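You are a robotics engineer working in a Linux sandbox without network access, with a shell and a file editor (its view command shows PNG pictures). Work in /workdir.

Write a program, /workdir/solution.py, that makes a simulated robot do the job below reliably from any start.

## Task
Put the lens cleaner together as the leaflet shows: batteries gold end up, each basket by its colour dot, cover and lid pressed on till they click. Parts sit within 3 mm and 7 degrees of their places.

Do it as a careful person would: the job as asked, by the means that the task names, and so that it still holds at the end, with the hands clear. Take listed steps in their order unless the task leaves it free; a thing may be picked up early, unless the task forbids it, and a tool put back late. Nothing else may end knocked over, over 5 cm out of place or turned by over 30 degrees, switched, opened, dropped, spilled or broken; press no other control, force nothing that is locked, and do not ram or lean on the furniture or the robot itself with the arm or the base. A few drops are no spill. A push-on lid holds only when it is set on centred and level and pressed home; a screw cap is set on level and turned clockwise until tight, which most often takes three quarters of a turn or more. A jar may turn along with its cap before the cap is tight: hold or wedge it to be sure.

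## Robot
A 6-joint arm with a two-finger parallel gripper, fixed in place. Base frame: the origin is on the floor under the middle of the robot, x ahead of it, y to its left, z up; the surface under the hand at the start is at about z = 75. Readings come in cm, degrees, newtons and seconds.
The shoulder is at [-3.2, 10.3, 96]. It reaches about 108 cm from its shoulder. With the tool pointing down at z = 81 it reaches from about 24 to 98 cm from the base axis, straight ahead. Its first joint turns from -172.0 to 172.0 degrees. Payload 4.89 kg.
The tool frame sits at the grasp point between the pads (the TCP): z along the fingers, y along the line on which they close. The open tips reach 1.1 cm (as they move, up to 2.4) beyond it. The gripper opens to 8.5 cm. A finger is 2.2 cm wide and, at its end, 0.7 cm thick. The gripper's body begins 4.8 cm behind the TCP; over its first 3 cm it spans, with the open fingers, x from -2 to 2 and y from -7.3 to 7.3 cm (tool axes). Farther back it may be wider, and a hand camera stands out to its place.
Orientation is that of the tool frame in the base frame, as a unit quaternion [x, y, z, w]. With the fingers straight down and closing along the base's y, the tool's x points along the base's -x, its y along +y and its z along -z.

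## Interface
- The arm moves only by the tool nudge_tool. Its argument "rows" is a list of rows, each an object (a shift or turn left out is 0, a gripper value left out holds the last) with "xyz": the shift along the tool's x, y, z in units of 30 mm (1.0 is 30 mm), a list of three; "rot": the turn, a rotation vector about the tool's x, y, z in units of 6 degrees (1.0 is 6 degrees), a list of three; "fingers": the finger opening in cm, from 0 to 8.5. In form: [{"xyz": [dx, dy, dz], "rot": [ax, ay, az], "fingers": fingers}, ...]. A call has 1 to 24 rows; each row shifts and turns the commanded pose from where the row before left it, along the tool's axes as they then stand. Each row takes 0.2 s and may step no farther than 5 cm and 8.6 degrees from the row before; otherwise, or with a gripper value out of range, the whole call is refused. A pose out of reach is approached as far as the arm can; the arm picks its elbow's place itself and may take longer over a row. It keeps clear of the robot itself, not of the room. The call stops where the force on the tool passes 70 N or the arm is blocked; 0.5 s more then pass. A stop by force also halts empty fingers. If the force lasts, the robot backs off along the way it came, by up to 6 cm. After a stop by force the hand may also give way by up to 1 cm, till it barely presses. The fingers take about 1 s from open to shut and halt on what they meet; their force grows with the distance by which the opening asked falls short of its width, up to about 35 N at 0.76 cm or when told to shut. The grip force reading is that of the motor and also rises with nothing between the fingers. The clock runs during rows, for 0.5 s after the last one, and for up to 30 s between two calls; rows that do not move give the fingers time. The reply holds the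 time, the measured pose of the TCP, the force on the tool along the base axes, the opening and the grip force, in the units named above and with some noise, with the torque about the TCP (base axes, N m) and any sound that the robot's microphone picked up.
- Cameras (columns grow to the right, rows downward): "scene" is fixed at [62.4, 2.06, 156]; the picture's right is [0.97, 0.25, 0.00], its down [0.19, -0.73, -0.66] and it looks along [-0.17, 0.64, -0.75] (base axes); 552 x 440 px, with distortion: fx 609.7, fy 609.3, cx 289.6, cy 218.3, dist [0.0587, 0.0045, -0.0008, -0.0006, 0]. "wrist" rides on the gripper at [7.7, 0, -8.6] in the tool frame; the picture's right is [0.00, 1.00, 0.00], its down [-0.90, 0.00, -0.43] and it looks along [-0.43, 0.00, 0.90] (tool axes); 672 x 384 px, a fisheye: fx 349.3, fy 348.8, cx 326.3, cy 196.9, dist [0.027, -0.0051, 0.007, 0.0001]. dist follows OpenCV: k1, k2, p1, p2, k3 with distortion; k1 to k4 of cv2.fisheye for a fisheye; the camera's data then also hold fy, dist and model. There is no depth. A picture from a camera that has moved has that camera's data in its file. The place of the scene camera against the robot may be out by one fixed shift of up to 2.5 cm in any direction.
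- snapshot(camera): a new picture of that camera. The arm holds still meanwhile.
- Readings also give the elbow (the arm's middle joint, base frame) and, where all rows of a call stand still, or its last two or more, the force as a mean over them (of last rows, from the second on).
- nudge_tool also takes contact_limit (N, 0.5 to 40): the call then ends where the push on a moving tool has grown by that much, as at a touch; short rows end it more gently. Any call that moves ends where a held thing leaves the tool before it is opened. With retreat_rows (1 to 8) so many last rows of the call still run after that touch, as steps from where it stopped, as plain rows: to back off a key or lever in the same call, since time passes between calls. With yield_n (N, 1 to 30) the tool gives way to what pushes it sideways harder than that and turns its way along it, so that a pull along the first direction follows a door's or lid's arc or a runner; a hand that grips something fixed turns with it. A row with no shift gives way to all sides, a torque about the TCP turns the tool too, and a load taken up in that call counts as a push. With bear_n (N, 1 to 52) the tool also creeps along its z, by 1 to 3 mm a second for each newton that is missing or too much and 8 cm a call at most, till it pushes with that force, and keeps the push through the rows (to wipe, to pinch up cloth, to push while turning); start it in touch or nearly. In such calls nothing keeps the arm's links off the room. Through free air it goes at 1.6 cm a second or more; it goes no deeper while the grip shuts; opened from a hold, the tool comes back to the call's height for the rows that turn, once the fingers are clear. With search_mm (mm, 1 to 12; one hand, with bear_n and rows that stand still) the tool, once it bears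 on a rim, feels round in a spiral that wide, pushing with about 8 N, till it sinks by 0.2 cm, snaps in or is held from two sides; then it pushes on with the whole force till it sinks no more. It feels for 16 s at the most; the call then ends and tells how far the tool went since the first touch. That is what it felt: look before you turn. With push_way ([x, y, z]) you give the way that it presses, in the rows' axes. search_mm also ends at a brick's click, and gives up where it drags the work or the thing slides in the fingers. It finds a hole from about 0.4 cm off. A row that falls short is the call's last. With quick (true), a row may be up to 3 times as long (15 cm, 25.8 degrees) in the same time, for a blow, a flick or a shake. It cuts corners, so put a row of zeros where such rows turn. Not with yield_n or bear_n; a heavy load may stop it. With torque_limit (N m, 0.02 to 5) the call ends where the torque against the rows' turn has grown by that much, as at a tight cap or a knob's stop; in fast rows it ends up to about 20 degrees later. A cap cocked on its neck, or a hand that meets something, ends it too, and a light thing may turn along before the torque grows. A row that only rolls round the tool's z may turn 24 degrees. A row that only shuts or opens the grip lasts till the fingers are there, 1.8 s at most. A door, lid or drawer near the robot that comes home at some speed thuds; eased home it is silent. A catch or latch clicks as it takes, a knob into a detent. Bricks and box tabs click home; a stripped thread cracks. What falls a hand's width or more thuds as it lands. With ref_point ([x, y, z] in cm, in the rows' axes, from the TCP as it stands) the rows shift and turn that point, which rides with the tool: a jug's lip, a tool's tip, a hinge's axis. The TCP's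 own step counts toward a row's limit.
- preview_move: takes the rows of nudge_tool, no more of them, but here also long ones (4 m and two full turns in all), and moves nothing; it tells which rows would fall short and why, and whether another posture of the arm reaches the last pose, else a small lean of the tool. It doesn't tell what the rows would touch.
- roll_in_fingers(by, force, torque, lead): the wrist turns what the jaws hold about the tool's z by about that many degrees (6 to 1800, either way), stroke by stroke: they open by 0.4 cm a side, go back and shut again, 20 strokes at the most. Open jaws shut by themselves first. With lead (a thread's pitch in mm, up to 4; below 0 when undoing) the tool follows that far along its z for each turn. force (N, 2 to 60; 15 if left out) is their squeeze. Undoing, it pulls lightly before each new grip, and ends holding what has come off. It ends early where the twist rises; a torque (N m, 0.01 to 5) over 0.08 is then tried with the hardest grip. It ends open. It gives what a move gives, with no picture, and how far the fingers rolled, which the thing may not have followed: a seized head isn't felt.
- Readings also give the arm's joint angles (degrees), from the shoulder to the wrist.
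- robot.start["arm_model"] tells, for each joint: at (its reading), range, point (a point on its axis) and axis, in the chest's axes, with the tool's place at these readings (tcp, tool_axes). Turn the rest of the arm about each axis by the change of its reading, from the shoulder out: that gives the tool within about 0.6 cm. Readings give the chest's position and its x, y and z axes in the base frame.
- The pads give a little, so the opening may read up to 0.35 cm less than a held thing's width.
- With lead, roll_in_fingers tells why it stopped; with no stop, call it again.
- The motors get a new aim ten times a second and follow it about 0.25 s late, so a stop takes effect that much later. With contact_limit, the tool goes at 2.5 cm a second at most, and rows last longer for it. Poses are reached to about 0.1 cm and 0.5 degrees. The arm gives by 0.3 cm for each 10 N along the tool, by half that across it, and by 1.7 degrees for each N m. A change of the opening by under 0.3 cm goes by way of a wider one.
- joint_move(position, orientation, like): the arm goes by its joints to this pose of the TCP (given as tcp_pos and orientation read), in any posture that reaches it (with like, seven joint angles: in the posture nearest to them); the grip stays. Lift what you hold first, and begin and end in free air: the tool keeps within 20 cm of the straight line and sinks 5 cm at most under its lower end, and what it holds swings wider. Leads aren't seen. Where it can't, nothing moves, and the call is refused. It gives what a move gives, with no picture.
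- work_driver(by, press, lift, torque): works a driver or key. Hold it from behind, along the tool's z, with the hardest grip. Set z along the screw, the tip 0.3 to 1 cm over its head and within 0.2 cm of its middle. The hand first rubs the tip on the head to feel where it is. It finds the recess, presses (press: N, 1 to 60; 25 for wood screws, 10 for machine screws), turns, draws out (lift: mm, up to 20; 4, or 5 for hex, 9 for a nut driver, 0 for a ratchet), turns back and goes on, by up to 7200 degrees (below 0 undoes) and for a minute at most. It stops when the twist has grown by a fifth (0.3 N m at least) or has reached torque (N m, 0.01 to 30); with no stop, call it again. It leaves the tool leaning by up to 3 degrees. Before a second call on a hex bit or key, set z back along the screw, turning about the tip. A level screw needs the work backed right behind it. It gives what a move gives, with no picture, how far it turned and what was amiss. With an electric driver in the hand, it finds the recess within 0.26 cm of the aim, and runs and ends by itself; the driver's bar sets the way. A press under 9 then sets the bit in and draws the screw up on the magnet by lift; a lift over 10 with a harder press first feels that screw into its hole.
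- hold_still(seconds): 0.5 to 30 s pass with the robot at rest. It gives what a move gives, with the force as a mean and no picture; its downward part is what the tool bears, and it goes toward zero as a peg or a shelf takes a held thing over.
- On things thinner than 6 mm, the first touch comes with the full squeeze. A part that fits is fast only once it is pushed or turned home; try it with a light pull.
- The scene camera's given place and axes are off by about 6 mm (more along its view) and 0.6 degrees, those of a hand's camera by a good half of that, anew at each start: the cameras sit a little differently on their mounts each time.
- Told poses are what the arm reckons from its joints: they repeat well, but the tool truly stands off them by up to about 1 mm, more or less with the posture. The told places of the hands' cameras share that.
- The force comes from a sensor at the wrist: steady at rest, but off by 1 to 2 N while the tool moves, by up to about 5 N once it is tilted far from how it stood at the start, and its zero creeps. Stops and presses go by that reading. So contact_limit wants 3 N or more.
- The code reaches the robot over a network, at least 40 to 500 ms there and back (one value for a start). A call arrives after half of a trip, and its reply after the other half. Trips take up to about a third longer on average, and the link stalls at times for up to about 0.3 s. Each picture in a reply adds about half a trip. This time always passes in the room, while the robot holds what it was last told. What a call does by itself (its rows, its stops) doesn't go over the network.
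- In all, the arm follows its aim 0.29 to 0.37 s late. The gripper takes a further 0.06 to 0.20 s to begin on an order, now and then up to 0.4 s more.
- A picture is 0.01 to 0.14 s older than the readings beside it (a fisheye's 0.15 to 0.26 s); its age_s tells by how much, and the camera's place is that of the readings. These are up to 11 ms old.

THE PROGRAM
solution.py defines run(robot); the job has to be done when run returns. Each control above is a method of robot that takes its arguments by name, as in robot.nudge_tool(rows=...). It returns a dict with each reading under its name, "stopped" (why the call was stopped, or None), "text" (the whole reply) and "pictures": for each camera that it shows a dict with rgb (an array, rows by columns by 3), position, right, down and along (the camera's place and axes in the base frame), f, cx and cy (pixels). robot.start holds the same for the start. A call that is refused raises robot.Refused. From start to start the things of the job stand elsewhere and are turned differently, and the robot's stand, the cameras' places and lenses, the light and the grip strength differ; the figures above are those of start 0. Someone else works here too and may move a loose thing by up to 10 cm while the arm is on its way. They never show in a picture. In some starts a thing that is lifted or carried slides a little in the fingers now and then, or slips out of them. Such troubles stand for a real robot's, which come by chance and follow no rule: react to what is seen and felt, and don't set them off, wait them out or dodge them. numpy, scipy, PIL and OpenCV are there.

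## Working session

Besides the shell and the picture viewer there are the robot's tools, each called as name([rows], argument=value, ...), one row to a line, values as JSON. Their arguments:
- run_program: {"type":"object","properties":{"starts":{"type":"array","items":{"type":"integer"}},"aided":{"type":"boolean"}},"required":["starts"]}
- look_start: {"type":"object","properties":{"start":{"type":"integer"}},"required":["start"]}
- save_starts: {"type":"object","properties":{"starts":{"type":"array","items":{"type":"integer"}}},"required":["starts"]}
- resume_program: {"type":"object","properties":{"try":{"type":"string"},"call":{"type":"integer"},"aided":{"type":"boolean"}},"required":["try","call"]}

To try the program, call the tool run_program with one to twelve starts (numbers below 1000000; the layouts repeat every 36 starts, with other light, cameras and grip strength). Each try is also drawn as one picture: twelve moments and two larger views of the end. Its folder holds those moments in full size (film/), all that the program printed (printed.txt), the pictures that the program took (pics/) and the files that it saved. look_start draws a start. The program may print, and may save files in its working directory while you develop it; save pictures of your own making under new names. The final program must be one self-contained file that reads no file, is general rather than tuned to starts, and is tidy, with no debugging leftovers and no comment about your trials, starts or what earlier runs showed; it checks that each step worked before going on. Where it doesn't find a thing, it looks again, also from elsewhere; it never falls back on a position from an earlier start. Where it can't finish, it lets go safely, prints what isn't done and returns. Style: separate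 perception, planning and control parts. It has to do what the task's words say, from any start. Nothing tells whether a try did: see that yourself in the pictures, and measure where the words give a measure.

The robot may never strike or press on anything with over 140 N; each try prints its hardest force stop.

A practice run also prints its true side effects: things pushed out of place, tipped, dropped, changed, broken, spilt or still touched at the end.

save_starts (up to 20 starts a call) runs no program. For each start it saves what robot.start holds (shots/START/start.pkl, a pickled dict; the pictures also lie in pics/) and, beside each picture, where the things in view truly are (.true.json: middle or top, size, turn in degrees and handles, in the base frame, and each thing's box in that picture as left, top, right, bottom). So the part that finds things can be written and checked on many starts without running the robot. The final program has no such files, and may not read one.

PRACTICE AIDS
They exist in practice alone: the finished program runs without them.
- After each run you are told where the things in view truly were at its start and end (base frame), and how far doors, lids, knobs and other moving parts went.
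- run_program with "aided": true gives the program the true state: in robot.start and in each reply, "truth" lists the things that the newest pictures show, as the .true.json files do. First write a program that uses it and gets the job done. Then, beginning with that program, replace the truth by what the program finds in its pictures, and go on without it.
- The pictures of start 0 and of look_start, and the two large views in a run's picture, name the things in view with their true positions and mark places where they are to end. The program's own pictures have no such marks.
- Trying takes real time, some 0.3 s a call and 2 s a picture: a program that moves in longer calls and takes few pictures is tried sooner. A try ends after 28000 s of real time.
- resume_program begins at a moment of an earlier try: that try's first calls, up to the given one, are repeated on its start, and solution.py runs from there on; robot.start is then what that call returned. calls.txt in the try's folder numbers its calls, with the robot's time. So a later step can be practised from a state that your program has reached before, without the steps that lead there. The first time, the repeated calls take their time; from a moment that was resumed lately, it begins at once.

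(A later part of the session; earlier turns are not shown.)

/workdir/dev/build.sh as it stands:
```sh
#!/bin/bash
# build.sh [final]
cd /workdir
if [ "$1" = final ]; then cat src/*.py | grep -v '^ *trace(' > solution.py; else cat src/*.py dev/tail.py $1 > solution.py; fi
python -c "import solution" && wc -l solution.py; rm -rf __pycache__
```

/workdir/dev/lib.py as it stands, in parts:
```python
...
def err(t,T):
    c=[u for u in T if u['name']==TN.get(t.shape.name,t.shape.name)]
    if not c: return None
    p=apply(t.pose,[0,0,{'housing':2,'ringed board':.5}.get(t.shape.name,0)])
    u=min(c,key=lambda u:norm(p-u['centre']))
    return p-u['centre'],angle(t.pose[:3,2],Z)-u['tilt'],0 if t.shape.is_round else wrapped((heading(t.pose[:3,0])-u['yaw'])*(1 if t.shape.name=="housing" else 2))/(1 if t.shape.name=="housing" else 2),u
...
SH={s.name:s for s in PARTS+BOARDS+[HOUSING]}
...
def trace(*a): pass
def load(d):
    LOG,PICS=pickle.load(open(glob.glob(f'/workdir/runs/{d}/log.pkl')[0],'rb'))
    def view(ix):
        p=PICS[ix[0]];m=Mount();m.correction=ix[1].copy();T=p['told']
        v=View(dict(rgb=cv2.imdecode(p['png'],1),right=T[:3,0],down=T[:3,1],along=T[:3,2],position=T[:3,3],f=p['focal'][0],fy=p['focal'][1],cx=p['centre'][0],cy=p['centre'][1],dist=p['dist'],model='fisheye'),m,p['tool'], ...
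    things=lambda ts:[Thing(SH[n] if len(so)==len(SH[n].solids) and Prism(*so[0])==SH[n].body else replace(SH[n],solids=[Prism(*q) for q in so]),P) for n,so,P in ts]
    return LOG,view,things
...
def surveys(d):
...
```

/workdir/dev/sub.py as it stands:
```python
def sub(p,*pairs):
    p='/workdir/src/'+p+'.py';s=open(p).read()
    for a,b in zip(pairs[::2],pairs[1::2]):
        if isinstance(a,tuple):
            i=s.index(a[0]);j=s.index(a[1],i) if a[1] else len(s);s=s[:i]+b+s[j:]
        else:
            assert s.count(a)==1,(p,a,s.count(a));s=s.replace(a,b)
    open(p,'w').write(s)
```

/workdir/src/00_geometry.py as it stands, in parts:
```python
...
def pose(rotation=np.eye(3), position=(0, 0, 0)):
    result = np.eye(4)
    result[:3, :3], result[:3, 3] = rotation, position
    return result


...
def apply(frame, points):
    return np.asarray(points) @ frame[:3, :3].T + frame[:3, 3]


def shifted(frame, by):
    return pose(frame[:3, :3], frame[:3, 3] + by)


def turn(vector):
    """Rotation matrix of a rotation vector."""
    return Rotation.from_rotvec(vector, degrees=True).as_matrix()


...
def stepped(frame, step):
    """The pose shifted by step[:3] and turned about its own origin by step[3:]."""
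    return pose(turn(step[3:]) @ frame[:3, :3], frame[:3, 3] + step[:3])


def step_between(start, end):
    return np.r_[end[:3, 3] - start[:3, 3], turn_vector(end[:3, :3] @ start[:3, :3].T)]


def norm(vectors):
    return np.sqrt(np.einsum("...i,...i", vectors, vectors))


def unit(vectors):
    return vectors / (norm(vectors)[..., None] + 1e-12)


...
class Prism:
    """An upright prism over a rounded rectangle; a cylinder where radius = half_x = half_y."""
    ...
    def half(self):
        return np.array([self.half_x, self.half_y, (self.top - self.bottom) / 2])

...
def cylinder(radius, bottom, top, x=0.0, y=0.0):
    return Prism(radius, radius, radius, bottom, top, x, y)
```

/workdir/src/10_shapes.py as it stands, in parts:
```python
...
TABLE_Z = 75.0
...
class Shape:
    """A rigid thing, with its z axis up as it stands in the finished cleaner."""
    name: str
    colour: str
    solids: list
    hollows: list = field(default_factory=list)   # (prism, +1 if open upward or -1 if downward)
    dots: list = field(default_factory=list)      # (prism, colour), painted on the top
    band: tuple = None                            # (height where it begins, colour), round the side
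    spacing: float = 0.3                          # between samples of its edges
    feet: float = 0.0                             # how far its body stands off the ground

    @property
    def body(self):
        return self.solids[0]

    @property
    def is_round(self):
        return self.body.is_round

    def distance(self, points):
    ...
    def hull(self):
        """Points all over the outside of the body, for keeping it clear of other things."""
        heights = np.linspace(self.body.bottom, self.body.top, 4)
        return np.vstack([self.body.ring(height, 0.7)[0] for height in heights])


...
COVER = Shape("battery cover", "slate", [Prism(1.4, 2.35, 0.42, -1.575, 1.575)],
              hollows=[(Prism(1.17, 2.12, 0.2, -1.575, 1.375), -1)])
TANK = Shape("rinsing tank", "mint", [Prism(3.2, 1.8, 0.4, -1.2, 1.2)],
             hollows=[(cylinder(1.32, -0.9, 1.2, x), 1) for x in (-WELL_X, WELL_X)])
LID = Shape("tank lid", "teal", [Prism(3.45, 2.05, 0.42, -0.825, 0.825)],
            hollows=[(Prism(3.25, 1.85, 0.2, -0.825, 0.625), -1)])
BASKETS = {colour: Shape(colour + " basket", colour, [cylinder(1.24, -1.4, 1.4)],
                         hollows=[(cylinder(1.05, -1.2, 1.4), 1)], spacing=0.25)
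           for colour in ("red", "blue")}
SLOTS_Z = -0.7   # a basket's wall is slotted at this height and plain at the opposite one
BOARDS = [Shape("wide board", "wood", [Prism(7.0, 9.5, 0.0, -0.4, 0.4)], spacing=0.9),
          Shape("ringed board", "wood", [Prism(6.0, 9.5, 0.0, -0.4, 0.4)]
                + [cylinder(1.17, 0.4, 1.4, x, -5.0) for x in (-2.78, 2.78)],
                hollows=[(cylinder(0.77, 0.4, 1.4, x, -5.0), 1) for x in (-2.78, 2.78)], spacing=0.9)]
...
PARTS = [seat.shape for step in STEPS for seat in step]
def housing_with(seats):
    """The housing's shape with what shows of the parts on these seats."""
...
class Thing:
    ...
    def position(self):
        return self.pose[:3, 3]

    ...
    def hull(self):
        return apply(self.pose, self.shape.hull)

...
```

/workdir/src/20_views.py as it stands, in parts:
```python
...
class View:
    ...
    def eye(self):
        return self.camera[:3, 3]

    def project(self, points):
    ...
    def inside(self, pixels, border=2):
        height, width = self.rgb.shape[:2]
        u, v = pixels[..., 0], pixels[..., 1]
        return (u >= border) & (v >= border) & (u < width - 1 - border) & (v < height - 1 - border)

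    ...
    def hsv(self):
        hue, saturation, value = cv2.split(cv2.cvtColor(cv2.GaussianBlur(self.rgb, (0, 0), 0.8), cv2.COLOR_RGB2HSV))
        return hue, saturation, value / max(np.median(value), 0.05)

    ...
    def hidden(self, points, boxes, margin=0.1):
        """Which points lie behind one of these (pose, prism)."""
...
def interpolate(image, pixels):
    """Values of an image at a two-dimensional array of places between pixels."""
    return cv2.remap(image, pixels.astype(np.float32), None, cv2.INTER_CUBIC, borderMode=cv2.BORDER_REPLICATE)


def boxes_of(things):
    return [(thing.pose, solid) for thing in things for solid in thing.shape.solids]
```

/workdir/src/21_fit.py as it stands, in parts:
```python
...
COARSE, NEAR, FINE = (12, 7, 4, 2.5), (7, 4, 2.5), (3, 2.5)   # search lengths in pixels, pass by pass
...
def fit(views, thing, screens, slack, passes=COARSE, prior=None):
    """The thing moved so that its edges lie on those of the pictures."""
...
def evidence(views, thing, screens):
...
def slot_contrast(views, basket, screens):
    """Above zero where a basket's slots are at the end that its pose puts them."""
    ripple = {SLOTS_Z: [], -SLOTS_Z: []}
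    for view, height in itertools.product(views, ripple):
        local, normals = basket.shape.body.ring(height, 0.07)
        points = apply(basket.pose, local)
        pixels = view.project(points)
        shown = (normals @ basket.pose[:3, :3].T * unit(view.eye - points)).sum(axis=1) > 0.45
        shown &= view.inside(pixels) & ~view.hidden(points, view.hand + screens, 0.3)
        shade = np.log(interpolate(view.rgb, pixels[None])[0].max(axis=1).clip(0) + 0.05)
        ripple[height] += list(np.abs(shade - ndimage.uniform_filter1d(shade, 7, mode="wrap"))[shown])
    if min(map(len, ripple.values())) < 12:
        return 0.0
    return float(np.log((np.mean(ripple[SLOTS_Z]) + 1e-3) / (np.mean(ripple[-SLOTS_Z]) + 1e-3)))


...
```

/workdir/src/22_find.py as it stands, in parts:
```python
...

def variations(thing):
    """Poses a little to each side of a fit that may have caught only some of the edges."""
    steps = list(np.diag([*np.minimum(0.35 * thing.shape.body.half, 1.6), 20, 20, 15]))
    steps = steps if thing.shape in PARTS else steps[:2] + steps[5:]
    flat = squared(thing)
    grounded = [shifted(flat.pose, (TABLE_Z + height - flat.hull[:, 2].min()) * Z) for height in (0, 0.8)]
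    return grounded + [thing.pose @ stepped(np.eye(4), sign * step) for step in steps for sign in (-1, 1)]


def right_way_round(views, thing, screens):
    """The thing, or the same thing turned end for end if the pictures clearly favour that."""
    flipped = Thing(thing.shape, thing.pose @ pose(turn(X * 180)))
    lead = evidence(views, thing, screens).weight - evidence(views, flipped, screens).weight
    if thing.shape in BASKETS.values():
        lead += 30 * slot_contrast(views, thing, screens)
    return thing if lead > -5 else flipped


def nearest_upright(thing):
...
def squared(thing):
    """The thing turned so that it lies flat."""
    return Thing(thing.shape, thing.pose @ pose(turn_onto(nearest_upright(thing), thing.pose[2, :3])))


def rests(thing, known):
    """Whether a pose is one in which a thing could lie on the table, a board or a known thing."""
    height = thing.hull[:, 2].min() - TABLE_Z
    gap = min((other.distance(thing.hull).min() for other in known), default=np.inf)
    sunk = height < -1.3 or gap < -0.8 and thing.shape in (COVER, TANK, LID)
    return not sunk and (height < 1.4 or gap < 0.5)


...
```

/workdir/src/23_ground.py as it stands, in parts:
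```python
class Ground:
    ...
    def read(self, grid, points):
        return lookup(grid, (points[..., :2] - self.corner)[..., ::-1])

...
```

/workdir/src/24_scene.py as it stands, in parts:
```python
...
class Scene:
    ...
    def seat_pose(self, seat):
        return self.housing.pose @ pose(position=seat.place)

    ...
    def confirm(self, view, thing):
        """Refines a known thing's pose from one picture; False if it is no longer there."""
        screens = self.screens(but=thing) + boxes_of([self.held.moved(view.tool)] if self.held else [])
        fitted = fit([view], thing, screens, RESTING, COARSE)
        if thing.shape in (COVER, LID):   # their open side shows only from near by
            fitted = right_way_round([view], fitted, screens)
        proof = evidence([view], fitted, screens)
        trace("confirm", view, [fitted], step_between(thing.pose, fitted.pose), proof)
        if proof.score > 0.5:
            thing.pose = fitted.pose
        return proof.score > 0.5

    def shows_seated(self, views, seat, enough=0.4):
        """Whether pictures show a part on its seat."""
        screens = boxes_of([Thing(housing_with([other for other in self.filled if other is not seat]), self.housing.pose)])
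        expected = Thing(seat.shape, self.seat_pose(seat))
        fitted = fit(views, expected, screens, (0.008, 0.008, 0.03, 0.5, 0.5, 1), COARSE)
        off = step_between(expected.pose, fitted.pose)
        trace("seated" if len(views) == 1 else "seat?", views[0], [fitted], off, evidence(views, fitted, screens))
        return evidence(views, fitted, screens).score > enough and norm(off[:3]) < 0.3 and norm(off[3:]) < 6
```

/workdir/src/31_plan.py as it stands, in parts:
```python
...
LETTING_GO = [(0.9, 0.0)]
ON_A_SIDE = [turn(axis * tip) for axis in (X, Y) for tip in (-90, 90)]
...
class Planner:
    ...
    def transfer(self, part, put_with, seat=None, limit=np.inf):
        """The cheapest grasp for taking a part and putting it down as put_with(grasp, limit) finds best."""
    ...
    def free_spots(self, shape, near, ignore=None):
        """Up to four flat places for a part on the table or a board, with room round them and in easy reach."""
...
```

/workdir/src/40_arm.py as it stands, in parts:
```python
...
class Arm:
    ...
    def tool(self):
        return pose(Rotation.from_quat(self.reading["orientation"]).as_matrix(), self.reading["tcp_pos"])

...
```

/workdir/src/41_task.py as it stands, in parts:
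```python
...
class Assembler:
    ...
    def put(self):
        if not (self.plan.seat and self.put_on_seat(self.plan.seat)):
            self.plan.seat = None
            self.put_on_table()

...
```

```bash
cd /workdir && cat src/41_task.py; cat dev/tail.py dev/inj_drop.py; cat dev/lib.py
```

```text
# =============================================================================
# Control: the job
# =============================================================================

TOUCH, PRESS, FIRM_PRESS = 6.0, 16.0, 30.0   # newtons


class Assembler:
    MOST_SETBACKS, MOST_ACTIONS = 6, 70

    def __init__(self, robot):
        self.robot, self.arm, self.scene = robot, Arm(robot), Scene()
        self.planner = Planner(Kinematics(robot.start), self.scene)
        self.plan = None   # the transfer in hand

    def run(self):
        setbacks, lost = 0, True
        for _ in range(self.MOST_ACTIONS):
            try:
                if lost:
                    self.survey(setbacks)
                    lost = False
                elif self.scene.held:
                    self.put()
                elif self.scene.unpressed:
                    self.press_home(self.scene.unpressed[0])
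                elif self.scene.next_seats:
                    self.pick()
                else:
                    break
            except Setback as setback:
                print(f"Setback: {setback}.")
                trace("SETBACK", None, None, str(setback))
                setbacks, lost = setbacks + 1, True
                if setbacks > self.MOST_SETBACKS:
                    break
        self.finish()

    # ----- moving and looking -----

    def travel(self, target, fingers=None):
        openings = (self.arm.opening,) if fingers is None else (self.arm.opening, fingers)
        route = self.planner.route(self.arm.aim, target, openings, self.scene.held)
        if route is None:
            raise Setback("there is no clear way for the hand")
        arrived = self.arm.follow(route, fingers)
        self.check_grip()
        if not arrived:
            raise Setback("the arm was stopped on its way")

    def check_grip(self):
        if self.scene.held and self.arm.opening < self.plan.grasp.width - 0.45:
            name, self.scene.held = self.scene.held.shape.name, None
            raise Setback(f"the {name} slipped out of the fingers")

    def look(self, load=None):
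        picture = self.robot.snapshot(camera="wrist")["pictures"]["wrist"]
        return View(picture, self.scene.mount, self.scene.mount.tool_at(picture, self.arm.tool), self.arm.opening, load)

    def rise(self, height):
        self.arm.follow([self.planner.above(self.arm.aim, height)], stride=2.5)

    def locate_work(self):
        """Finds the work in the fixed camera's picture, swinging the arm out of the way if need be."""
        centre = work_centre(View(self.robot.start["pictures"]["scene"]))
        for swing in (-40, 80):
            if centre is None:
                self.travel(self.planner.swung(self.arm.aim, swing))
                centre = work_centre(View(self.robot.snapshot(camera="scene")["pictures"]["scene"]))
        if centre is None:
            raise Setback("the parts are not in sight")
        return centre

    def survey(self, variation):
        """Looks at the table from several places, and from more of them while something is missing."""
        self.rise(31 if self.scene.centre is None else 14)
        self.check_grip()
        if self.scene.centre is None:
            self.scene.centre = self.locate_work()
        views = []
        for tools in self.planner.survey_rounds(variation):
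            for tool in tools:
                self.travel(tool, None if self.scene.held else FULL_OPENING)
                views.append(self.look(self.scene.held))
                trace("look", views[-1], [])
            self.scene.survey(views)
            trace("survey", views[4], self.scene.things, [s.name for s in self.scene.missing], len(self.scene.boards), self.scene.centre)
            if self.scene.all_found:
                return
        if not self.scene.housing:
            raise Setback("the housing is not in sight")

    # ----- taking a part -----

    def plan_transfer(self):
        seats = self.scene.next_seats
        plan = self.plan = self.planner.next_transfer(seats)
        if plan.part is None:
            trouble = "is not in sight" if seats[0].shape in self.scene.missing else "cannot be taken where it lies"
            raise Setback(f"the {seats[0].shape.name} {trouble}")
        return plan

    def approach(self):
        """Brings the open hand over the next part, and plans its transfer on a close look."""
        plan = self.plan_transfer()
        for _ in range(3):
            self.travel(backed_off(plan.pick.tool, HOVER), plan.pick.opening)
            if not self.scene.confirm(self.look(), plan.part):
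                raise Setback(f"the {plan.part.shape.name} is not where it was")
            earlier, plan = plan, self.plan_transfer()
            if close_together(earlier.pick.tool, plan.pick.tool):
                break
        self.travel(backed_off(plan.pick.tool, HOVER - 1), plan.pick.opening)

    def pick(self):
        try:
            self.approach()
            self.grip()
        except Setback:
            self.planner.failed += [self.plan.pick.tool] if self.plan.part else []
            raise
        self.arm.shift(3 * Z, stride=1.5)
        self.check_grip()

    def grip(self):
        plan = self.plan
        name = plan.part.shape.name
        trace("plan", None, None, name, bool(plan.seat), plan.cost, plan.grasp.width, angle(plan.pick.tool[:3, 2], -Z), angle(plan.put.tool[:3, 2], -Z))
        if not self.arm.follow([plan.pick.tool], stride=0.4, contact_limit=TOUCH):
            if norm(step_between(self.arm.tool, plan.pick.tool)[:3]) > 0.35:
                self.draw_back()
                raise Setback(f"the fingers met something on their way to the {name}")
            self.arm.shift(0.12 * Z)
        self.arm.set_fingers(plan.grasp.width - 1.0)
        if abs(self.arm.opening - plan.grasp.width) > 0.4:
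            self.let_go(plan.pick.opening)
            raise Setback(f"the fingers did not get a proper hold of the {name}")
        self.scene.loose.remove(plan.part)
        self.scene.held = gripped(self.look(), Thing(plan.part.shape, plan.pick.part), self.scene.screens())

    def draw_back(self):
        self.arm.follow([backed_off(self.arm.aim, HOVER)], stride=1.5)

    def let_go(self, opening):
        self.arm.set_fingers(opening)
        self.scene.held = None
        self.draw_back()

    # ----- putting a part in its place -----

    @property
    def grasp(self):
        return Grasp(inverse(self.scene.held.pose), self.plan.grasp.width)

    def put(self):
        if not (self.plan.seat and self.put_on_seat(self.plan.seat)):
            self.plan.seat = None
            self.put_on_table()

    def watch_held(self):
        """Takes a picture and notes how the part sits in the fingers; None if that cannot be made out."""
        self.check_grip()
        view = self.look()
        held = still_held(view, self.scene.held)
        self.scene.held = held or self.scene.held
        return view if held else None

    def line_up(self, seat):
        """Brings the held part just over its seat. Gives the way to put it there, or None if there is none."""
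        put = self.planner.reach_seat(seat, self.grasp, like=self.arm.aim)
        for _ in range(4):
            if put.cost > self.plan.put.cost + 8:
                return None
            self.travel(self.planner.over_seat(seat, put, seat.entry + 1.0))
            view = self.watch_held()
            if view is None:
                return None
            if not self.scene.confirm(view, self.scene.housing):
                raise Setback("the housing is not where it was")
            earlier, put = put, self.planner.reach_seat(seat, self.grasp, like=put.tool)
            if put.tool is not None and close_together(earlier.tool, put.tool):
                self.arm.follow([self.planner.over_seat(seat, put, seat.entry + 0.4)])
                return put
        return None

    def lower(self, seat, put, feel):
        """Lowers the part into its seat, feeling round for the opening if told to. False if it is held up."""
        home = self.planner.over_seat(seat, put, 0)
        drop = put.tool[2, 3] - home[2, 3]

        def is_in():
            return self.arm.tool[2, 3] - home[2, 3] < max(drop + 0.3, 0.38) or seat.clicks and self.clicked

        self.arm.follow([put.tool if drop > 0.1 else shifted(home, -0.3 * Z)], stride=0.2, contact_limit=TOUCH)
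        self.check_grip()
        trace("lowered", None, None, step_between(home, self.arm.tool), drop)
        if feel and not is_in():
            self.arm.press_down(TOUCH, search_mm=3)
            trace("searched", None, None, step_between(home, self.arm.tool))
        if seat.clicks and is_in():
            self.arm.press_down(PRESS)
            trace("pressed", None, None, step_between(home, self.arm.tool), self.arm.sounds)
        return is_in()

    @property
    def clicked(self):
        return "snap" in self.arm.sounds or "click" in self.arm.sounds

    def put_on_seat(self, seat):
        """Fits the held part; False if that cannot be done with the hold that the fingers have."""
        self.arm.sounds = ""
        for attempt in range(4):
            put = self.line_up(seat)
            if put is None:
                return False
            if self.lower(seat, put, feel=attempt > 0):
                self.let_go(put.opening)
                self.scene.fill(seat)
                self.check_seated(seat)
                self.scene.unpressed += [seat] * (seat.clicks and not self.clicked)
                return True
            self.arm.shift((self.planner.over_seat(seat, put, seat.entry + 1.0)[2, 3] - self.arm.aim[2, 3]) * Z, stride=0.5)
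        return False

    def check_seated(self, seat):
        view = self.look()
        if not (self.scene.confirm(view, self.scene.housing) and self.scene.shows_seated([view], seat)):
            self.scene.vacate(seat)
            raise Setback(f"the {seat.shape.name} is not to be seen on its seat")

    def press_home(self, seat):
        """Presses on a part with the finger tips."""
        top = self.planner.reach_top(seat)
        if top.tool is None:
            raise Setback(f"the top of the {seat.shape.name} is out of reach")
        self.travel(shifted(top.tool, HOVER * Z), top.opening)
        if not self.scene.confirm(self.look(), self.scene.housing):
            raise Setback("the housing is not where it was")
        self.arm.sounds = ""
        self.arm.follow([shifted(top.tool, -0.3 * Z)], stride=0.25, contact_limit=TOUCH)
        self.arm.press_down(FIRM_PRESS if seat.clicks else TOUCH)
        home = self.clicked or self.arm.tool[2, 3] - top.tool[2, 3] < 0.22
        trace("top", None, None, step_between(top.tool, self.arm.tool), self.arm.sounds)
        self.draw_back()
        self.scene.unpressed.remove(seat)
        if not home:
            self.scene.jammed.add(seat)
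            self.scene.vacate(seat)
            raise Setback(f"the {seat.shape.name} does not go home")
        self.check_seated(seat)

    def put_on_table(self):
        """Sets the held part down on a free spot, to be taken anew."""
        put = self.planner.reach_table(self.scene.held.shape, self.grasp, self.plan.put.part[:3, 3])
        if put.tool is None:
            raise Setback(f"there is no room to put the {self.scene.held.shape.name} down")
        self.travel(shifted(put.tool, 2 * Z))
        self.watch_held()
        self.arm.follow([shifted(put.part @ self.grasp.tool, 1.2 * Z)])
        self.set_down(1.7)

    def set_down(self, depth):
        """Lowers the held part till it touches, and lets go."""
        self.arm.shift(-depth * Z, stride=0.2, contact_limit=TOUCH - 2)
        self.check_grip()
        self.scene.loose.append(settled(self.scene.held.moved(self.arm.tool), self.scene.boards))
        self.let_go(self.arm.opening + 1.2)

    def finish(self):
        """Frees the hand, takes it clear of the work, and tells what is left undone."""
        for action in (self.put_on_table, lambda: self.set_down(self.arm.tool[2, 3] - TABLE_Z)):
            with suppress(Setback):
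                if self.scene.held:
                    action()
        with suppress(Setback):
            self.rise(22)
        undone = [seat.shape.name for step in STEPS for seat in step
                  if seat not in self.scene.filled or seat in self.scene.unpressed]
        print(f"Not done: {', '.join(undone)}." if undone else "The lens cleaner is put together.")


def run(robot):
    Assembler(robot).run()


# ---- development only ----
import pickle as _pickle, traceback as _tb
_LOG, _PICS = [], []
def trace(tag, view, things, *data):
    index = None
    if view is not None:
        if not hasattr(view, "_index"):
            view._index = len(_PICS)
            _PICS.append(dict(png=cv2.imencode(".png", (view.rgb * 255).round().astype(np.uint8))[1], told=view.told, tool=view.tool, opening=view.opening, focal=view.focal, centre=view.centre, dist=view.distortion, truth=_TRUTH[0], load=view.load and (view.load.shape.name, view.load.pose)))
        index = (view._index, view.mount.correction.copy())
    data = [(round(float(d.score), 2), round(float(d.edges), 2), round(float(d.colour), 2), d.samples) if isinstance(d, Evidence) else d for d in data]
    _LOG.append((tag, index, [(t.shape.name, [tuple(getattr(p, k) for k in ("half_x", "half_y", "radius", "bottom", "top", "x", "y")) for p in t.shape.solids], t.pose.copy()) for t in things or []], data))
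_run = run
_TRUTH = [None]
class _Proxy:
    def __init__(self, robot): self.r = robot
    def __getattr__(self, k): return getattr(self.r, k)
    def snapshot(self, **k):
        reply = self.r.snapshot(**k); _TRUTH[0] = reply.get("truth"); return reply
def run(robot):
    try:
        _run(_Proxy(robot))
    except Exception:
        print(_tb.format_exc()[-700:])
    finally:
        _pickle.dump((_LOG, _PICS), open("log.pkl", "wb"))

_line_up = Assembler.line_up
Assembler.MOST_SETBACKS = 12; Assembler.MOST_ACTIONS = 60
def line_up(self, seat):
    done = self.__dict__.setdefault("dropped", [])
    if not done: self.rng = np.random.default_rng(int(self.robot.start["pictures"]["wrist"]["rgb"].sum()))
    if seat not in done:
        done.append(seat)
        put = self.planner.reach_seat(seat, self.grasp)
        if self.rng.random() < 0.6 and put.tool is not None:
            back = unit((self.arm.aim[:3, 3] - put.tool[:3, 3]) * [1, 1, 0]) * self.rng.uniform(0.5, 4.5)
            top = max(s.top for s in self.scene.housing.shape.solids) + 0.8
            self.travel(shifted(self.planner.over_seat(seat, put, top - seat.place[2] - seat.shape.body.bottom), back))
            w = self.arm.opening
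            self.arm.set_fingers(w + 1.0); self.arm.shift(5 * Z); self.arm.set_fingers(w - 1.0)
            self.check_grip()
    return _line_up(self, seat)
Assembler.line_up = line_up
import glob,pickle,time,sys
import numpy as np
np.set_printoptions(suppress=True,linewidth=200,precision=3)
for _f in sorted(glob.glob('/workdir/src/*.py')): exec(compile(open(_f).read(),_f,'exec'))
def draw(view,things,sc=2,screens=None):
    im=cv2.resize((view.rgb[...,::-1]*255).astype(np.uint8),None,fx=sc,fy=sc,interpolation=cv2.INTER_CUBIC)
    for t in things:
        p,_,o=visible_edges(view,t,boxes_of([u for u in things if u is not t and u.shape not in BOARDS]))
        for u,k in zip(view.project(p),o): cv2.circle(im,tuple(np.round((u+.5)*sc-.5).astype(int)),1,(0,255,255) if k else (255,0,255),-1)
    if view.tool is not None:
        for u in view.project(apply(view.tool,finger_strips(view.opening)[0])): cv2.circle(im,tuple(np.round((u+.5)*sc-.5).astype(int)),1,(0,255,0),-1)
        m=cv2.resize(view.silhouette(view.hand,0).astype(np.uint8),None,fx=sc,fy=sc)
        cv2.drawContours(im,cv2.findContours(m,cv2.RETR_LIST,cv2.CHAIN_APPROX_NONE)[0],-1,(255,128,0),1)
    return im
TN={'housing':'lens cleaner housing','battery':'green battery','red basket':'red lens basket','blue basket':'blue lens basket','wide board':'first lens cleaner parts board','ringed board':'second lens cleaner parts board'}
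def err(t,T):
    c=[u for u in T if u['name']==TN.get(t.shape.name,t.shape.name)]
    if not c: return None
    p=apply(t.pose,[0,0,{'housing':2,'ringed board':.5}.get(t.shape.name,0)])
    u=min(c,key=lambda u:norm(p-u['centre']))
    return p-u['centre'],angle(t.pose[:3,2],Z)-u['tilt'],0 if t.shape.is_round else wrapped((heading(t.pose[:3,0])-u['yaw'])*(1 if t.shape.name=="housing" else 2))/(1 if t.shape.name=="housing" else 2),u
NOM=pose(Rotation.from_euler('ZXY',[90.05,-25.5,.07],degrees=True).as_matrix(),[7.66,-.045,-8.59])
SH={s.name:s for s in PARTS+BOARDS+[HOUSING]}
def survey_data(s):
    L=pickle.load(open(f'/workdir/runs/006_start{s}/log.pkl','rb'));m=Mount()
    T=sum([l['truth'] for l in L],[])
    V=[View(l['pictures']['wrist'],m,pose(Rotation.from_quat(l['last']['orientation']).as_matrix(),l['last']['tcp_pos']),l['last']['gripper_width']) for l in L]
    rel=np.array([step_between(NOM,inverse(v.tool)@v.told) for v in V])
    for v in V: v.tool=v.told@inverse(stepped(NOM,rel.mean(0)))
    m.correction,F,c=pickle.load(open(f'/workdir/dev/f{s}.pkl','rb'))
    return V,[Thing(SH[n],p) for n,p in F],c,T
def trace(*a): pass
def load(d):
    LOG,PICS=pickle.load(open(glob.glob(f'/workdir/runs/{d}/log.pkl')[0],'rb'))
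    def view(ix):
        p=PICS[ix[0]];m=Mount();m.correction=ix[1].copy();T=p['told']
        v=View(dict(rgb=cv2.imdecode(p['png'],1),right=T[:3,0],down=T[:3,1],along=T[:3,2],position=T[:3,3],f=p['focal'][0],fy=p['focal'][1],cx=p['centre'][0],cy=p['centre'][1],dist=p['dist'],model='fisheye'),m,p['tool'],p['opening'],p.get('load') and Thing(SH[p['load'][0]],p['load'][1]));v.truth=p.get('truth');return v
    things=lambda ts:[Thing(SH[n] if len(so)==len(SH[n].solids) and Prism(*so[0])==SH[n].body else replace(SH[n],solids=[Prism(*q) for q in so]),P) for n,so,P in ts]
    return LOG,view,things
def fmt(d):
    if isinstance(d,np.ndarray): return '['+' '.join('%.2f'%x if i<3 else '%.1f'%x for i,x in enumerate(d.ravel()))+']'
    if isinstance(d,(float,np.floating)): return '%.2f'%d
    return str(d)
def surveys(d):
    LOG,view,things=load(d);V=[];out=[]
    for i,l in enumerate(LOG):
        if l[0]=='look': V.append(l[1][0])
        elif l[0]=='survey':
            W=[view((k,l[1][1])) for k in V]
            for w in W: w.mount=W[0].mount
            yield i,W,things(l[2]),l[3][2]
        elif l[0] not in ('nudge','seat?'): V=[]
def ground_im(G,T,k=3):
    im=cv2.applyColorMap((G.heights*9).clip(0,255).astype(np.uint8),cv2.COLORMAP_JET);im[G.heights==0]=0;im[(G.heights==0)&G.table]=(60,60,60)
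    im=cv2.resize(im,None,fx=k,fy=k,interpolation=0)
    for u in T:
        if 'yaw' not in u: continue
        P=pose(turn(Z*u['yaw']),u['centre']);q=apply(P,np.array([[1,1,0],[1,-1,0],[-1,-1,0],[-1,1,0]])*u['size']/2)
        cv2.polylines(im,[((q[:,:2]-G.corner+.5)[:,::-1]*k).astype(np.int32)],True,(255,255,255))
    return im
def scene_at(d,idx,nfilled):
    """scene as of the last survey before log index idx, with the first nfilled seats filled"""
    i,W,T,c=[s for s in surveys(d) if s[0]<=idx][-1];sc=Scene();sc.housing=T[0];sc.boards=[t for t in T if t.shape in BOARDS];sc.ground=Ground(W,c,T)
    seats=[s for st in STEPS for s in st];sc.housing=Thing(HOUSING,T[0].pose);sc.set_filled(seats[:nfilled] if isinstance(nfilled,int) else [seats[k] for k in nfilled])
    sc.loose=[t for t in T if t.shape in PARTS and t.shape in [s.shape for s in seats if s not in sc.filled]]
    K=Kinematics(pickle.load(open('/workdir/shots/%d/start.pkl'%(int(d.split('start')[1])%36),'rb')))
    return sc,Planner(K,sc),W
def pl(P,t):
    f=lambda r:'%.1f t%.0f r%.0f st%.1f'%(r.cost,angle(r.tool[:3,2],-Z),P.kinematics.postures(r.tool[None]).roll[0],P.kinematics.postures(r.tool[None]).stretch[0])
    return 'NONE' if t.part is None else ' '.join([t.part.shape.colour,'seat' if t.seat else 'REST','%.1f g%.1f w%.1f'%(t.cost,t.grasp.cost,t.grasp.width),'| pick',f(t.pick),'| put',f(t.put),str(t.put.part[:3,3].round()),'%.0f'%t.put.part[2,2]])
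```

```bash
cd /workdir && cat > /tmp/e.py <<'EOF'
exec(open('dev/sub.py').read())
sub('10_shapes',
'''    feet: float = 0.0                             # how far its body stands off the ground
''','''    feet: float = 0.0                             # how far its body stands off the ground
    plain: float = None                           # its shut end looks less uneven than this, its open end more
''',
'''hollows=[(Prism(1.17, 2.12, 0.2, -1.575, 1.375), -1)])''','''hollows=[(Prism(1.17, 2.12, 0.2, -1.575, 1.375), -1)], plain=0.07)''',
'''hollows=[(Prism(3.25, 1.85, 0.2, -0.825, 0.625), -1)])''','''hollows=[(Prism(3.25, 1.85, 0.2, -0.825, 0.625), -1)], plain=0.09)''',
'''hollows=[(cylinder(1.05, -1.2, 1.4), 1)], spacing=0.25)''','''hollows=[(cylinder(1.05, -1.2, 1.4), 1)], spacing=0.25, plain=0.035)''')
sub('21_fit',
'''    if min(map(len, ripple.values())) < 12:
        return 0.0
    return float(np.log((np.mean(ripple[SLOTS_Z]) + 1e-3) / (np.mean(ripple[-SLOTS_Z]) + 1e-3)))
''','''    trust = np.clip((min(map(len, ripple.values())) - 12) / 20, 0, 1)
    return trust and trust * np.log((np.mean(ripple[SLOTS_Z]) + 1e-3) / (np.mean(ripple[-SLOTS_Z]) + 1e-3))


def unevenness(view, thing, end, screens):
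    """How much the shade varies across the top (+1) or the bottom (-1) of a thing; None if that face is not shown."""
    body = thing.shape.body
    grid = np.array([(x, y, 0) for x, y in itertools.product(np.linspace(-1, 1, 11), repeat=2)
                     if not body.is_round or x * x + y * y < 1.01])
    points = apply(thing.pose, body.middle + grid * (body.half - 0.32) + end * body.half[2] * Z)
    pixels = view.project(points)
    shown = view.inside(pixels) & ~view.hidden(points, view.hand + screens, 0.3)
    if end * thing.pose[:3, 2] @ unit(view.eye - points.mean(axis=0)) < 0.3 or shown.mean() < 0.8:
        return None
    shade = np.log(interpolate(view.hsv[2], pixels[None, shown])[0].clip(0) + 0.1)
    x, y = grid[shown, :2].T
    smooth = np.column_stack([np.ones_like(x), x, y, x * x, x * y, y * y])
    return np.std(shade - smooth @ np.linalg.lstsq(smooth, shade, rcond=None)[0])


def mouth_contrast(views, thing, screens):
    """Above zero where the end that a pose calls open looks hollow, or the other end looks plain."""
    contrast, mouth = 0.0, thing.shape.hollows[0][1]
    for end in (mouth, -mouth):
        seen = list(filter(None, (unevenness(view, thing, end, screens) for view in views)))
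        if seen:
            contrast += end * mouth * np.clip(np.log(np.median(seen) / thing.shape.plain), -1, 1)
    return contrast
''')
sub('22_find',
'''        lead += 30 * slot_contrast(views, thing, screens)
''','''        lead += 30 * slot_contrast(views, thing, screens)
    if thing.shape.plain:
        lead += 25 * mouth_contrast(views, thing, screens)
''',
('def variations(thing):','def right_way_round'),
'''def variations(thing):
    """Poses a little to each side of a fit that may have caught only some of the edges, or the wrong side."""
    steps = list(np.diag([*np.minimum(0.35 * thing.shape.body.half, 1.6), 20, 20, 15]))
    steps = steps if thing.shape in PARTS else steps[:2] + steps[5:]
    flat = squared(thing)
    grounded = [shifted(flat.pose, (TABLE_Z + height - flat.hull[:, 2].min()) * Z) for height in (0, 0.8)]
    rolled = [thing.pose @ pose(turn(axis * 90)) for axis in (X, Y) if thing.shape in PARTS]
    return grounded + rolled + [thing.pose @ stepped(np.eye(4), sign * step) for step in steps for sign in (-1, 1)]


''')
sub('24_scene','''        if thing.shape in (COVER, LID):   # their open side shows only from near by''','''        if thing.shape.plain:   # its open end shows best from near by''')
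sub('41_task','''top.tool[2, 3] < 0.22''','''top.tool[2, 3] < (0.22 if seat.clicks else 0.4)''')
EOF
python /tmp/e.py && cat dev/t12.py dev/t11.py dev/t18.py dev/t15.py
```

```text
from lib import *
import collections
R=collections.defaultdict(list)
for d in sys.argv[1:]:
  for f in sorted(glob.glob(f'/workdir/runs/{d}')):
    LOG,view,things=load(f.split('/')[-1])
    for i,(tag,ix,ts,data) in enumerate(LOG):
        if tag=='confirm' and ts[0][0]!='housing':
            t=things(ts)[0];V=[view(ix)];fl=Thing(t.shape,t.pose@pose(turn(X*180)))
            l=evidence(V,t,[]).weight-evidence(V,fl,[]).weight
            if t.shape in BASKETS.values(): l+=30*slot_contrast(V,t,[])
            R[t.shape.colour,round(t.pose[2,2])].append(round(l))
for k in R: print(k,sorted(R[k]))
# orientation of parts in all surveys vs truth
from lib import *
for d in sys.argv[1:]:
  for f in sorted(glob.glob(f'/workdir/runs/{d}')):
    n=f.split('/')[-1]
    for i,W,T,c in surveys(n):
        o=[]
        for t in T:
            if t.shape not in PARTS or t.shape is BATTERY: continue
            m=t.position
            V=[v for v in W if v.inside(v.project(m),8)];V=sorted(V,key=lambda v:norm(v.eye-m)+50*v.hidden(m[None],v.hand)[0])[:4]
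            sc=boxes_of([u for u in T if u is not t and u.shape not in BOARDS])
            fl=Thing(t.shape,t.pose@pose(turn(X*180)))
            o.append('%s %.0f:%.0f'%(t.shape.colour,t.pose[2,2],evidence(V,t,sc).weight-evidence(V,fl,sc).weight)+(' s%.1f'%slot_contrast(V,t,sc) if t.shape.is_round else ''))
        print(n,i,*o,sep='  ')
# t18 run surveyindex shape : candidates in that survey, with picture
exec(open('/workdir/dev/lib.py').read())
ims=[]
_id=identify
def identify(votes,shape,poses,known):
    t,cr=_id(votes,shape,poses,known)
    if t and shape.name==name and norm(t.position-h.position)<10:
        print('  ',poses[0][:3,3],t.position,'%.0f %.0f %.2f'%(tilt(t),heading(t.pose[:3,0]),cr),evidence(votes.views,t,[]))
    return t,cr
seats=[s for st in STEPS for s in st]
for a in sys.argv[1:]:
    d,k,name=a.split(':');LOG,view,things=load(d)
    i,W,T,c=[s for s in surveys(d) if s[0]>=int(k)][0];sc=Scene();sc.mount=W[0].mount
    h=[things(l[2])[0] for l in LOG[:i] if l[2] and l[2][0][0]=='housing'][-1]
    if T and T[0].shape.name=='housing': h=Thing(T[0].shape,h.pose)
    P=[s for s in surveys(d) if s[0]<i and s[2][0].shape.name=='housing'][-1]
    sc.housing=h;sc.set_filled([s for s in seats if any(abs(q.x-s.place[0])+abs(q.y-s.place[1])+abs(q.top-s.place[2]-s.shape.body.top)<.01 for q in h.shape.solids)])
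    sc.boards=[t for t in P[2] if t.shape in BOARDS];sc.loose=[t for t in P[2] if t.shape in PARTS];sc.centre=c;sc.ground=Ground(P[1],c,P[2])
    print(a,i);sc.survey(W);TT=sum([w.truth for w in W],[])
    print('   ->',bool(sc.housing),len(sc.filled),[s.name for s in sc.missing],[(t.shape.name,err(t,TT)[0].round(2),round(err(t,TT)[1])) for t in sc.things if t.shape not in BOARDS and norm(t.position-h.position)<9 and err(t,TT)]);r=[]
    for v in W[:6]:
        u=(v.project(h.position+3*Z)*1.5).astype(int);im=cv2.copyMakeBorder(draw(v,sc.things,1.5),110,110,110,110,0)
        r.append(im[u[1]:u[1]+220,u[0]:u[0]+220] if v.inside(u/1.5) else np.zeros((220,220,3),np.uint8))
    ims.append(np.hstack(r))
cv2.imwrite('dev/a.png',np.vstack(ims))
# offline benchmark of first surveys: credits of true and false finds
exec(open('/workdir/dev/lib.py').read())
import multiprocessing,collections
cv2.setNumThreads(1)
_id=identify;REC=[]
def identify(votes,shape,poses,known):
    t,cr=_id(votes,shape,poses,known)
    if t: REC.append((t.moved(np.eye(4)),cr))
    return t,cr
def one(d):
    REC.clear();t0=time.time();sc=Scene()
    if isinstance(d,int): W,T,c,TT=survey_data(d);W=W[:6]
    else: i,W,T,c=next(surveys(d));TT=sum([w.truth for w in W],[])
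    for v in W: v.mount=sc.mount
    sc.centre=c;sc.survey(W);o=[]
    for t in sc.things:
        r=err(t,TT)
        if r and (norm(r[0][:2])>.4 or abs(r[1])>3 or abs(r[2])>3): o.append('%s[%.2f z%.2f t%.0f y%.0f]'%(t.shape.name,norm(r[0][:2]),r[0][2],r[1],r[2]))
    if o or not sc.all_found: print(d,[s.name for s in sc.missing],len(sc.boards),*o,flush=True)
    return [(t.shape.name,bool(err(t,TT)) and norm(err(t,TT)[0])<2.5,round(float(cr),2),d) for t,cr in REC],time.time()-t0
D=[1,7,13,20,29,33,35]+[f[5:] for p in sys.argv[1:] for f in sorted(glob.glob('runs/'+p))]
R=multiprocessing.Pool(2).map(one,D);A=sum([r[0] for r in R],[])
for n in SH: print(n,[(a[2],str(a[3]).replace('_start','/')) for a in sorted([a for a in A if a[0]==n and a[1]],key=lambda a:a[2])[:4]],'false',sorted(a[2] for a in A if a[0]==n and not a[1])[-3:])
print('time',np.mean([r[1] for r in R]),max(r[1] for r in R))
```

```bash
cd /workdir && cat > dev/t25.py <<'EOF'
# way-round lead for the TRUE orientation, confirm views and surveys
exec(open('/workdir/dev/lib.py').read())
import collections,multiprocessing
cv2.setNumThreads(1)
def lead(V,t,sc):
    fl=Thing(t.shape,t.pose@pose(turn(X*180)))
    return np.array([evidence(V,t,sc).weight-evidence(V,fl,sc).weight,30*slot_contrast(V,t,sc) if t.shape.is_round else 0,25*mouth_contrast(V,t,sc)])
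def one(d):
    out=[]
    LOG,view,things=load(d)
    for i,(tag,ix,ts,data) in enumerate(LOG):
        if tag=='confirm' and SH[ts[0][0]].plain and data[1][0]>.5:
            t=things(ts)[0];V=[view(ix)];r=err(t,V[0].truth or [])
            if not r or norm(r[0])>.5 or 15<abs(r[1])<165 or abs(t.pose[2,2])<.5: continue
            out.append((('close',t.shape.colour),(1 if abs(r[1])<90 else -1)*lead(V,t,[]),d[1:3]+'/'+d[9:]+':%d'%i))
    for i,W,T,c in surveys(d):
        TT=sum([w.truth or [] for w in W],[])
        for t in T:
            if not t.shape.plain: continue
            r=err(t,TT);m=t.position
            if not r or norm(r[0])>.5 or 15<abs(r[1])<165 or abs(t.pose[2,2])<.5: continue
            V=[v for v in W if v.inside(v.project(m),8)];V=sorted(V,key=lambda v:norm(v.eye-m)+50*v.hidden(m[None],v.hand)[0])[:4]
            sc=boxes_of([u for u in T if u is not t and u.shape not in BOARDS])
            out.append((('survey',t.shape.colour),(1 if abs(r[1])<90 else -1)*lead(V,t,sc),d[1:3]+'/'+d[9:]+':%d'%i))
    return out
D=[f[5:] for p in sys.argv[1:] for f in sorted(glob.glob('runs/'+p))]
R=collections.defaultdict(list)
for k,l,n in sum(multiprocessing.Pool(2).map(one,D),[]): R[k].append((round(l.sum()),l.round().astype(int).tolist(),n))
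for k in sorted(R): print(k,len(R[k]),np.median([a[0] for a in R[k]]),sorted(R[k])[:5])
EOF
OMP_NUM_THREADS=1 python dev/t25.py '010_*' '011_*' '012_*' '013_*' '014_*'
```

```text
('close', 'blue') 50 41.0 [(32, [17, 0, 15], '10/31:130'), (33, [16, 0, 17], '10/21:103'), (33, [16, 0, 17], '10/25:145'), (35, [17, 0, 18], '12/29:98'), (36, [16, 0, 20], '11/2:118')]
('close', 'red') 47 36.0 [(8, [-3, 0, 11], '14/49:171'), (13, [-6, 0, 20], '14/49:148'), (30, [15, 0, 14], '11/8:90'), (31, [13, 0, 18], '12/19:120'), (31, [13, 0, 18], '14/47:212')]
('close', 'slate') 46 37.5 [(-1, [-1, 0, 0], '14/47:82'), (0, [0, 0, 0], '14/48:333'), (14, [3, 0, 11], '13/36:138'), (18, [14, 0, 4], '12/34:51'), (22, [7, 0, 15], '10/25:61')]
('close', 'teal') 95 41.0 [(0, [0, 0, 0], '13/38:282'), (0, [0, 0, 0], '13/38:323'), (0, [0, 0, 0], '13/38:369'), (0, [0, 0, 0], '13/38:415'), (0, [0, 0, 0], '13/38:461')]
('survey', 'blue') 123 95.0 [(50, [0, 50, 0], '13/39:507'), (57, [35, 11, 11], '11/18:13'), (61, [46, 0, 15], '12/24:13'), (65, [40, 11, 14], '13/45:42'), (65, [45, 5, 15], '12/30:59')]
('survey', 'red') 113 98.0 [(2, [-27, 9, 20], '14/49:146'), (7, [-17, 5, 18], '13/36:267'), (38, [23, 0, 15], '13/45:13'), (38, [30, 0, 8], '11/9:13'), (42, [30, -1, 13], '11/3:13')]
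('survey', 'slate') 95 31.0 [(22, [0, 0, 21], '11/11:13'), (22, [2, 0, 20], '13/45:42'), (23, [2, 0, 21], '13/36:13'), (25, [0, 0, 25], '12/29:13'), (25, [0, 0, 25], '13/36:105')]
('survey', 'teal') 136 48.0 [(2, [0, 0, 2], '13/45:220'), (6, [2, 0, 4], '14/41:318'), (21, [14, 0, 6], '13/38:258'), (29, [5, 0, 24], '13/36:195'), (32, [7, 0, 25], '11/11:13')]
```

```bash
cd /workdir && OMP_NUM_THREADS=1 python dev/t18.py "014_start49:131:red basket" "014_start48:94:battery cover" "014_start48:264:battery cover"
```

```text
014_start49:131:red basket 146
   [69.189 56.007 78.758] [68.838 55.363 77.58 ] 23 -43 0.00 Evidence(edges=np.float64(0.41376042308303523), colour=np.float64(0.00842939164832833), vivid=np.float64(0.00842939164832833), samples=467)
   -> True 4 [] [('housing', array([-0.01,  0.02,  0.  ]), 0)]
014_start48:94:battery cover 107
   -> True 2 [] [('housing', array([-0.08,  0.02,  0.  ]), 0)]
014_start48:264:battery cover 277
   [61.095 50.344 79.283] [61.678 50.182 78.069] 11 -45 0.00 Evidence(edges=np.float64(0.4550783670860601), colour=np.float64(0.8237305809394617), vivid=np.float64(0.453870183660169), samples=379)
   [67.344 56.398 76.975] [67.275 56.481 76.219] 1 15 0.82 Evidence(edges=np.float64(0.7987145052632226), colour=np.float64(0.9926242224338121), vivid=np.float64(0.811010996006969), samples=413)
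   -> True 2 [] [('housing', array([-0.07,  0.02,  0.  ]), 0)]
```

```bash
cd /workdir && cat > dev/t26.py <<'EOF'
exec(open('/workdir/dev/lib.py').read())
import collections
def lead(V,t,sc):
    fl=Thing(t.shape,t.pose@pose(turn(X*180)))
    return np.array([evidence(V,t,sc).weight-evidence(V,fl,sc).weight,30*slot_contrast(V,t,sc) if t.shape in BASKETS.values() else 0,25*mouth_contrast(V,t,sc) if t.shape.plain else 0])
R=collections.defaultdict(list)
for d in [f[5:] for p in sys.argv[1:] for f in sorted(glob.glob('runs/'+p))]:
    LOG,view,things=load(d);h=None
    for i,(tag,ix,ts,data) in enumerate(LOG):
        if tag=='confirm' and ts[0][0]=='housing': h=things(ts)[0]
        if tag=='seated':
            t=things(ts)[0];hh=Thing(replace(h.shape,solids=[s for s in h.shape.solids if not(norm(apply(h.pose,s.middle)[:2]-t.position[:2])<.4 and s.half_x==t.shape.body.half_x)]),h.pose)
            l=lead([view(ix)],t,boxes_of([hh]));R[t.shape.colour].append((round(l.sum()),l.round().astype(int).tolist(),d[1:3]+'/'+d[9:]+':%d'%i))
for k in sorted(R): print(k,len(R[k]),np.median([a[0] for a in R[k]]),sorted(R[k])[:4])
EOF
OMP_NUM_THREADS=1 python dev/t26.py '010_*' '011_*' '012_*' '013_*' '014_*'
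```

```text
blue 42 40.5 [(0, [0, 0, 0], '11/7:137'), (0, [0, 0, 0], '13/39:525'), (30, [16, 0, 14], '12/30:134'), (36, [18, 0, 19], '13/36:285')]
green 86 11.0 [(-1, [-1, 0, 0], '13/41:145'), (5, [5, 0, 0], '12/32:31'), (6, [6, 0, 0], '12/32:49'), (6, [6, 0, 0], '14/41:170')]
mint 41 24.0 [(16, [16, 0, 0], '14/47:181'), (18, [18, 0, 0], '11/11:98'), (18, [18, 0, 0], '14/41:219'), (18, [18, 0, 0], '14/48:415')]
red 41 29.0 [(-24, [1, 0, -25], '14/49:187'), (0, [0, 0, 0], '10/21:138'), (0, [0, 0, 0], '10/27:142'), (0, [0, 0, 0], '13/36:319')]
slate 42 33.0 [(0, [0, 0, 0], '13/39:227'), (0, [0, 0, 0], '14/48:369'), (4, [4, 0, 1], '11/11:80'), (16, [8, 0, 8], '14/49:99')]
teal 42 17.5 [(6, [6, 0, 0], '11/11:176'), (8, [8, 0, 0], '12/22:146'), (8, [8, 0, 0], '13/36:521'), (9, [9, 0, 0], '10/25:182')]
```

```bash
cd /workdir; grep -h "not where" runs/01[012]_*/printed.txt runs/00[789]_*/printed.txt | sort | uniq -c; grep -h "Setback" runs/01[012]_*/printed.txt | sort | uniq -c
```

```text
      1 Setback: the battery cover is not where it was.
     14 Setback: the battery is not where it was.
      3 Setback: the blue basket is not where it was.
      1 Setback: the battery cover is not where it was.
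      1 Setback: the battery is not in sight.
      1 Setback: the battery slipped out of the fingers.
      1 Setback: the blue basket is not on its seat.
      2 Setback: the blue basket is not where it was.
      2 Setback: the blue basket slipped out of the fingers.
      1 Setback: the fingers did not get a proper hold of the rinsing tank.
      1 Setback: the rinsing tank slipped out of the fingers.
      1 Setback: the tank lid cannot be taken where it lies.
      1 Setback: the tank lid slipped out of the fingers.
```

```bash
cd /workdir && cat > /tmp/e.py <<'EOF'
exec(open('dev/sub.py').read())
sub('24_scene',
('    def shows_seated(self',''),
'''    def shows_seated(self, views, seat, enough=0.4):
        """Whether pictures show a part on its seat, the right way up."""
        others = [other for other in self.filled if other is not seat]
        screens = boxes_of([Thing(housing_with(others), self.housing.pose)])
        expected = Thing(seat.shape, self.seat_pose(seat))
        fitted = fit(views, expected, screens, (0.008, 0.008, 0.03, 0.5, 0.5, 1), COARSE)
        off = step_between(expected.pose, fitted.pose)
        trace("seated" if len(views) == 1 else "seat?", views[0], [fitted], off, evidence(views, fitted, screens))
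        return (evidence(views, fitted, screens).score > enough and norm(off[:3]) < 0.3 and norm(off[3:]) < 6
                and right_way_round(views, fitted, screens) is fitted)


''')
EOF
python /tmp/e.py
cat > dev/inj_flip.py <<'EOF'

# dev: lays baskets upside down first (two regrasps), and fakes a moved housing
Assembler.MOST_SETBACKS = 14; Assembler.MOST_ACTIONS = 80
_line_up = Assembler.line_up
def line_up(self, seat):
    if seat.shape is TANK and not hasattr(self, "faked"):
        self.faked = True
        h = self.scene.housing
        spots = self.planner.free_spots(LID, h.position, h)
        far = [s for s in spots if norm(s - h.position) > 4] or [h.position + 6 * X]
        h.pose = stepped(h.pose, np.r_[7 * unit((far[0] - h.position) * [1, 1, 0]), 0, 0, 25])
        self.plan.put.cost += 5
    return _line_up(self, seat)
Assembler.line_up = line_up
_next = Planner.next_transfer
def next_transfer(self, seats):
    state = self.__dict__.setdefault("flipped", [])
    for part in self.scene.loose:
        if part.shape is BASKETS["red"] and seats[0].shape is part.shape and not state:
            if part.pose[2, 2] < -0.9:
                state.append(1); break
            faces = ON_A_SIDE if part.pose[2, 2] > 0.5 else [turn(X * 180)]
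            places, costs = self.rests(part.shape, faces, self.free_spots(part.shape, part.position, part))
            t = self.transfer(part, partial(self.reach, places, ignore=part, margins=LETTING_GO), None, 100)
            if t.part is not None: return t
            state.append(0)
    if state == [1]:
        state.append(2)
        for part in self.scene.loose:
            if part.shape is BASKETS["red"]: part.pose = part.pose @ pose(turn(X * 180))
    return _next(self, seats)
Planner.next_transfer = next_transfer
EOF
dev/build.sh dev/inj_flip.py
```

```text
2009 solution.py
```

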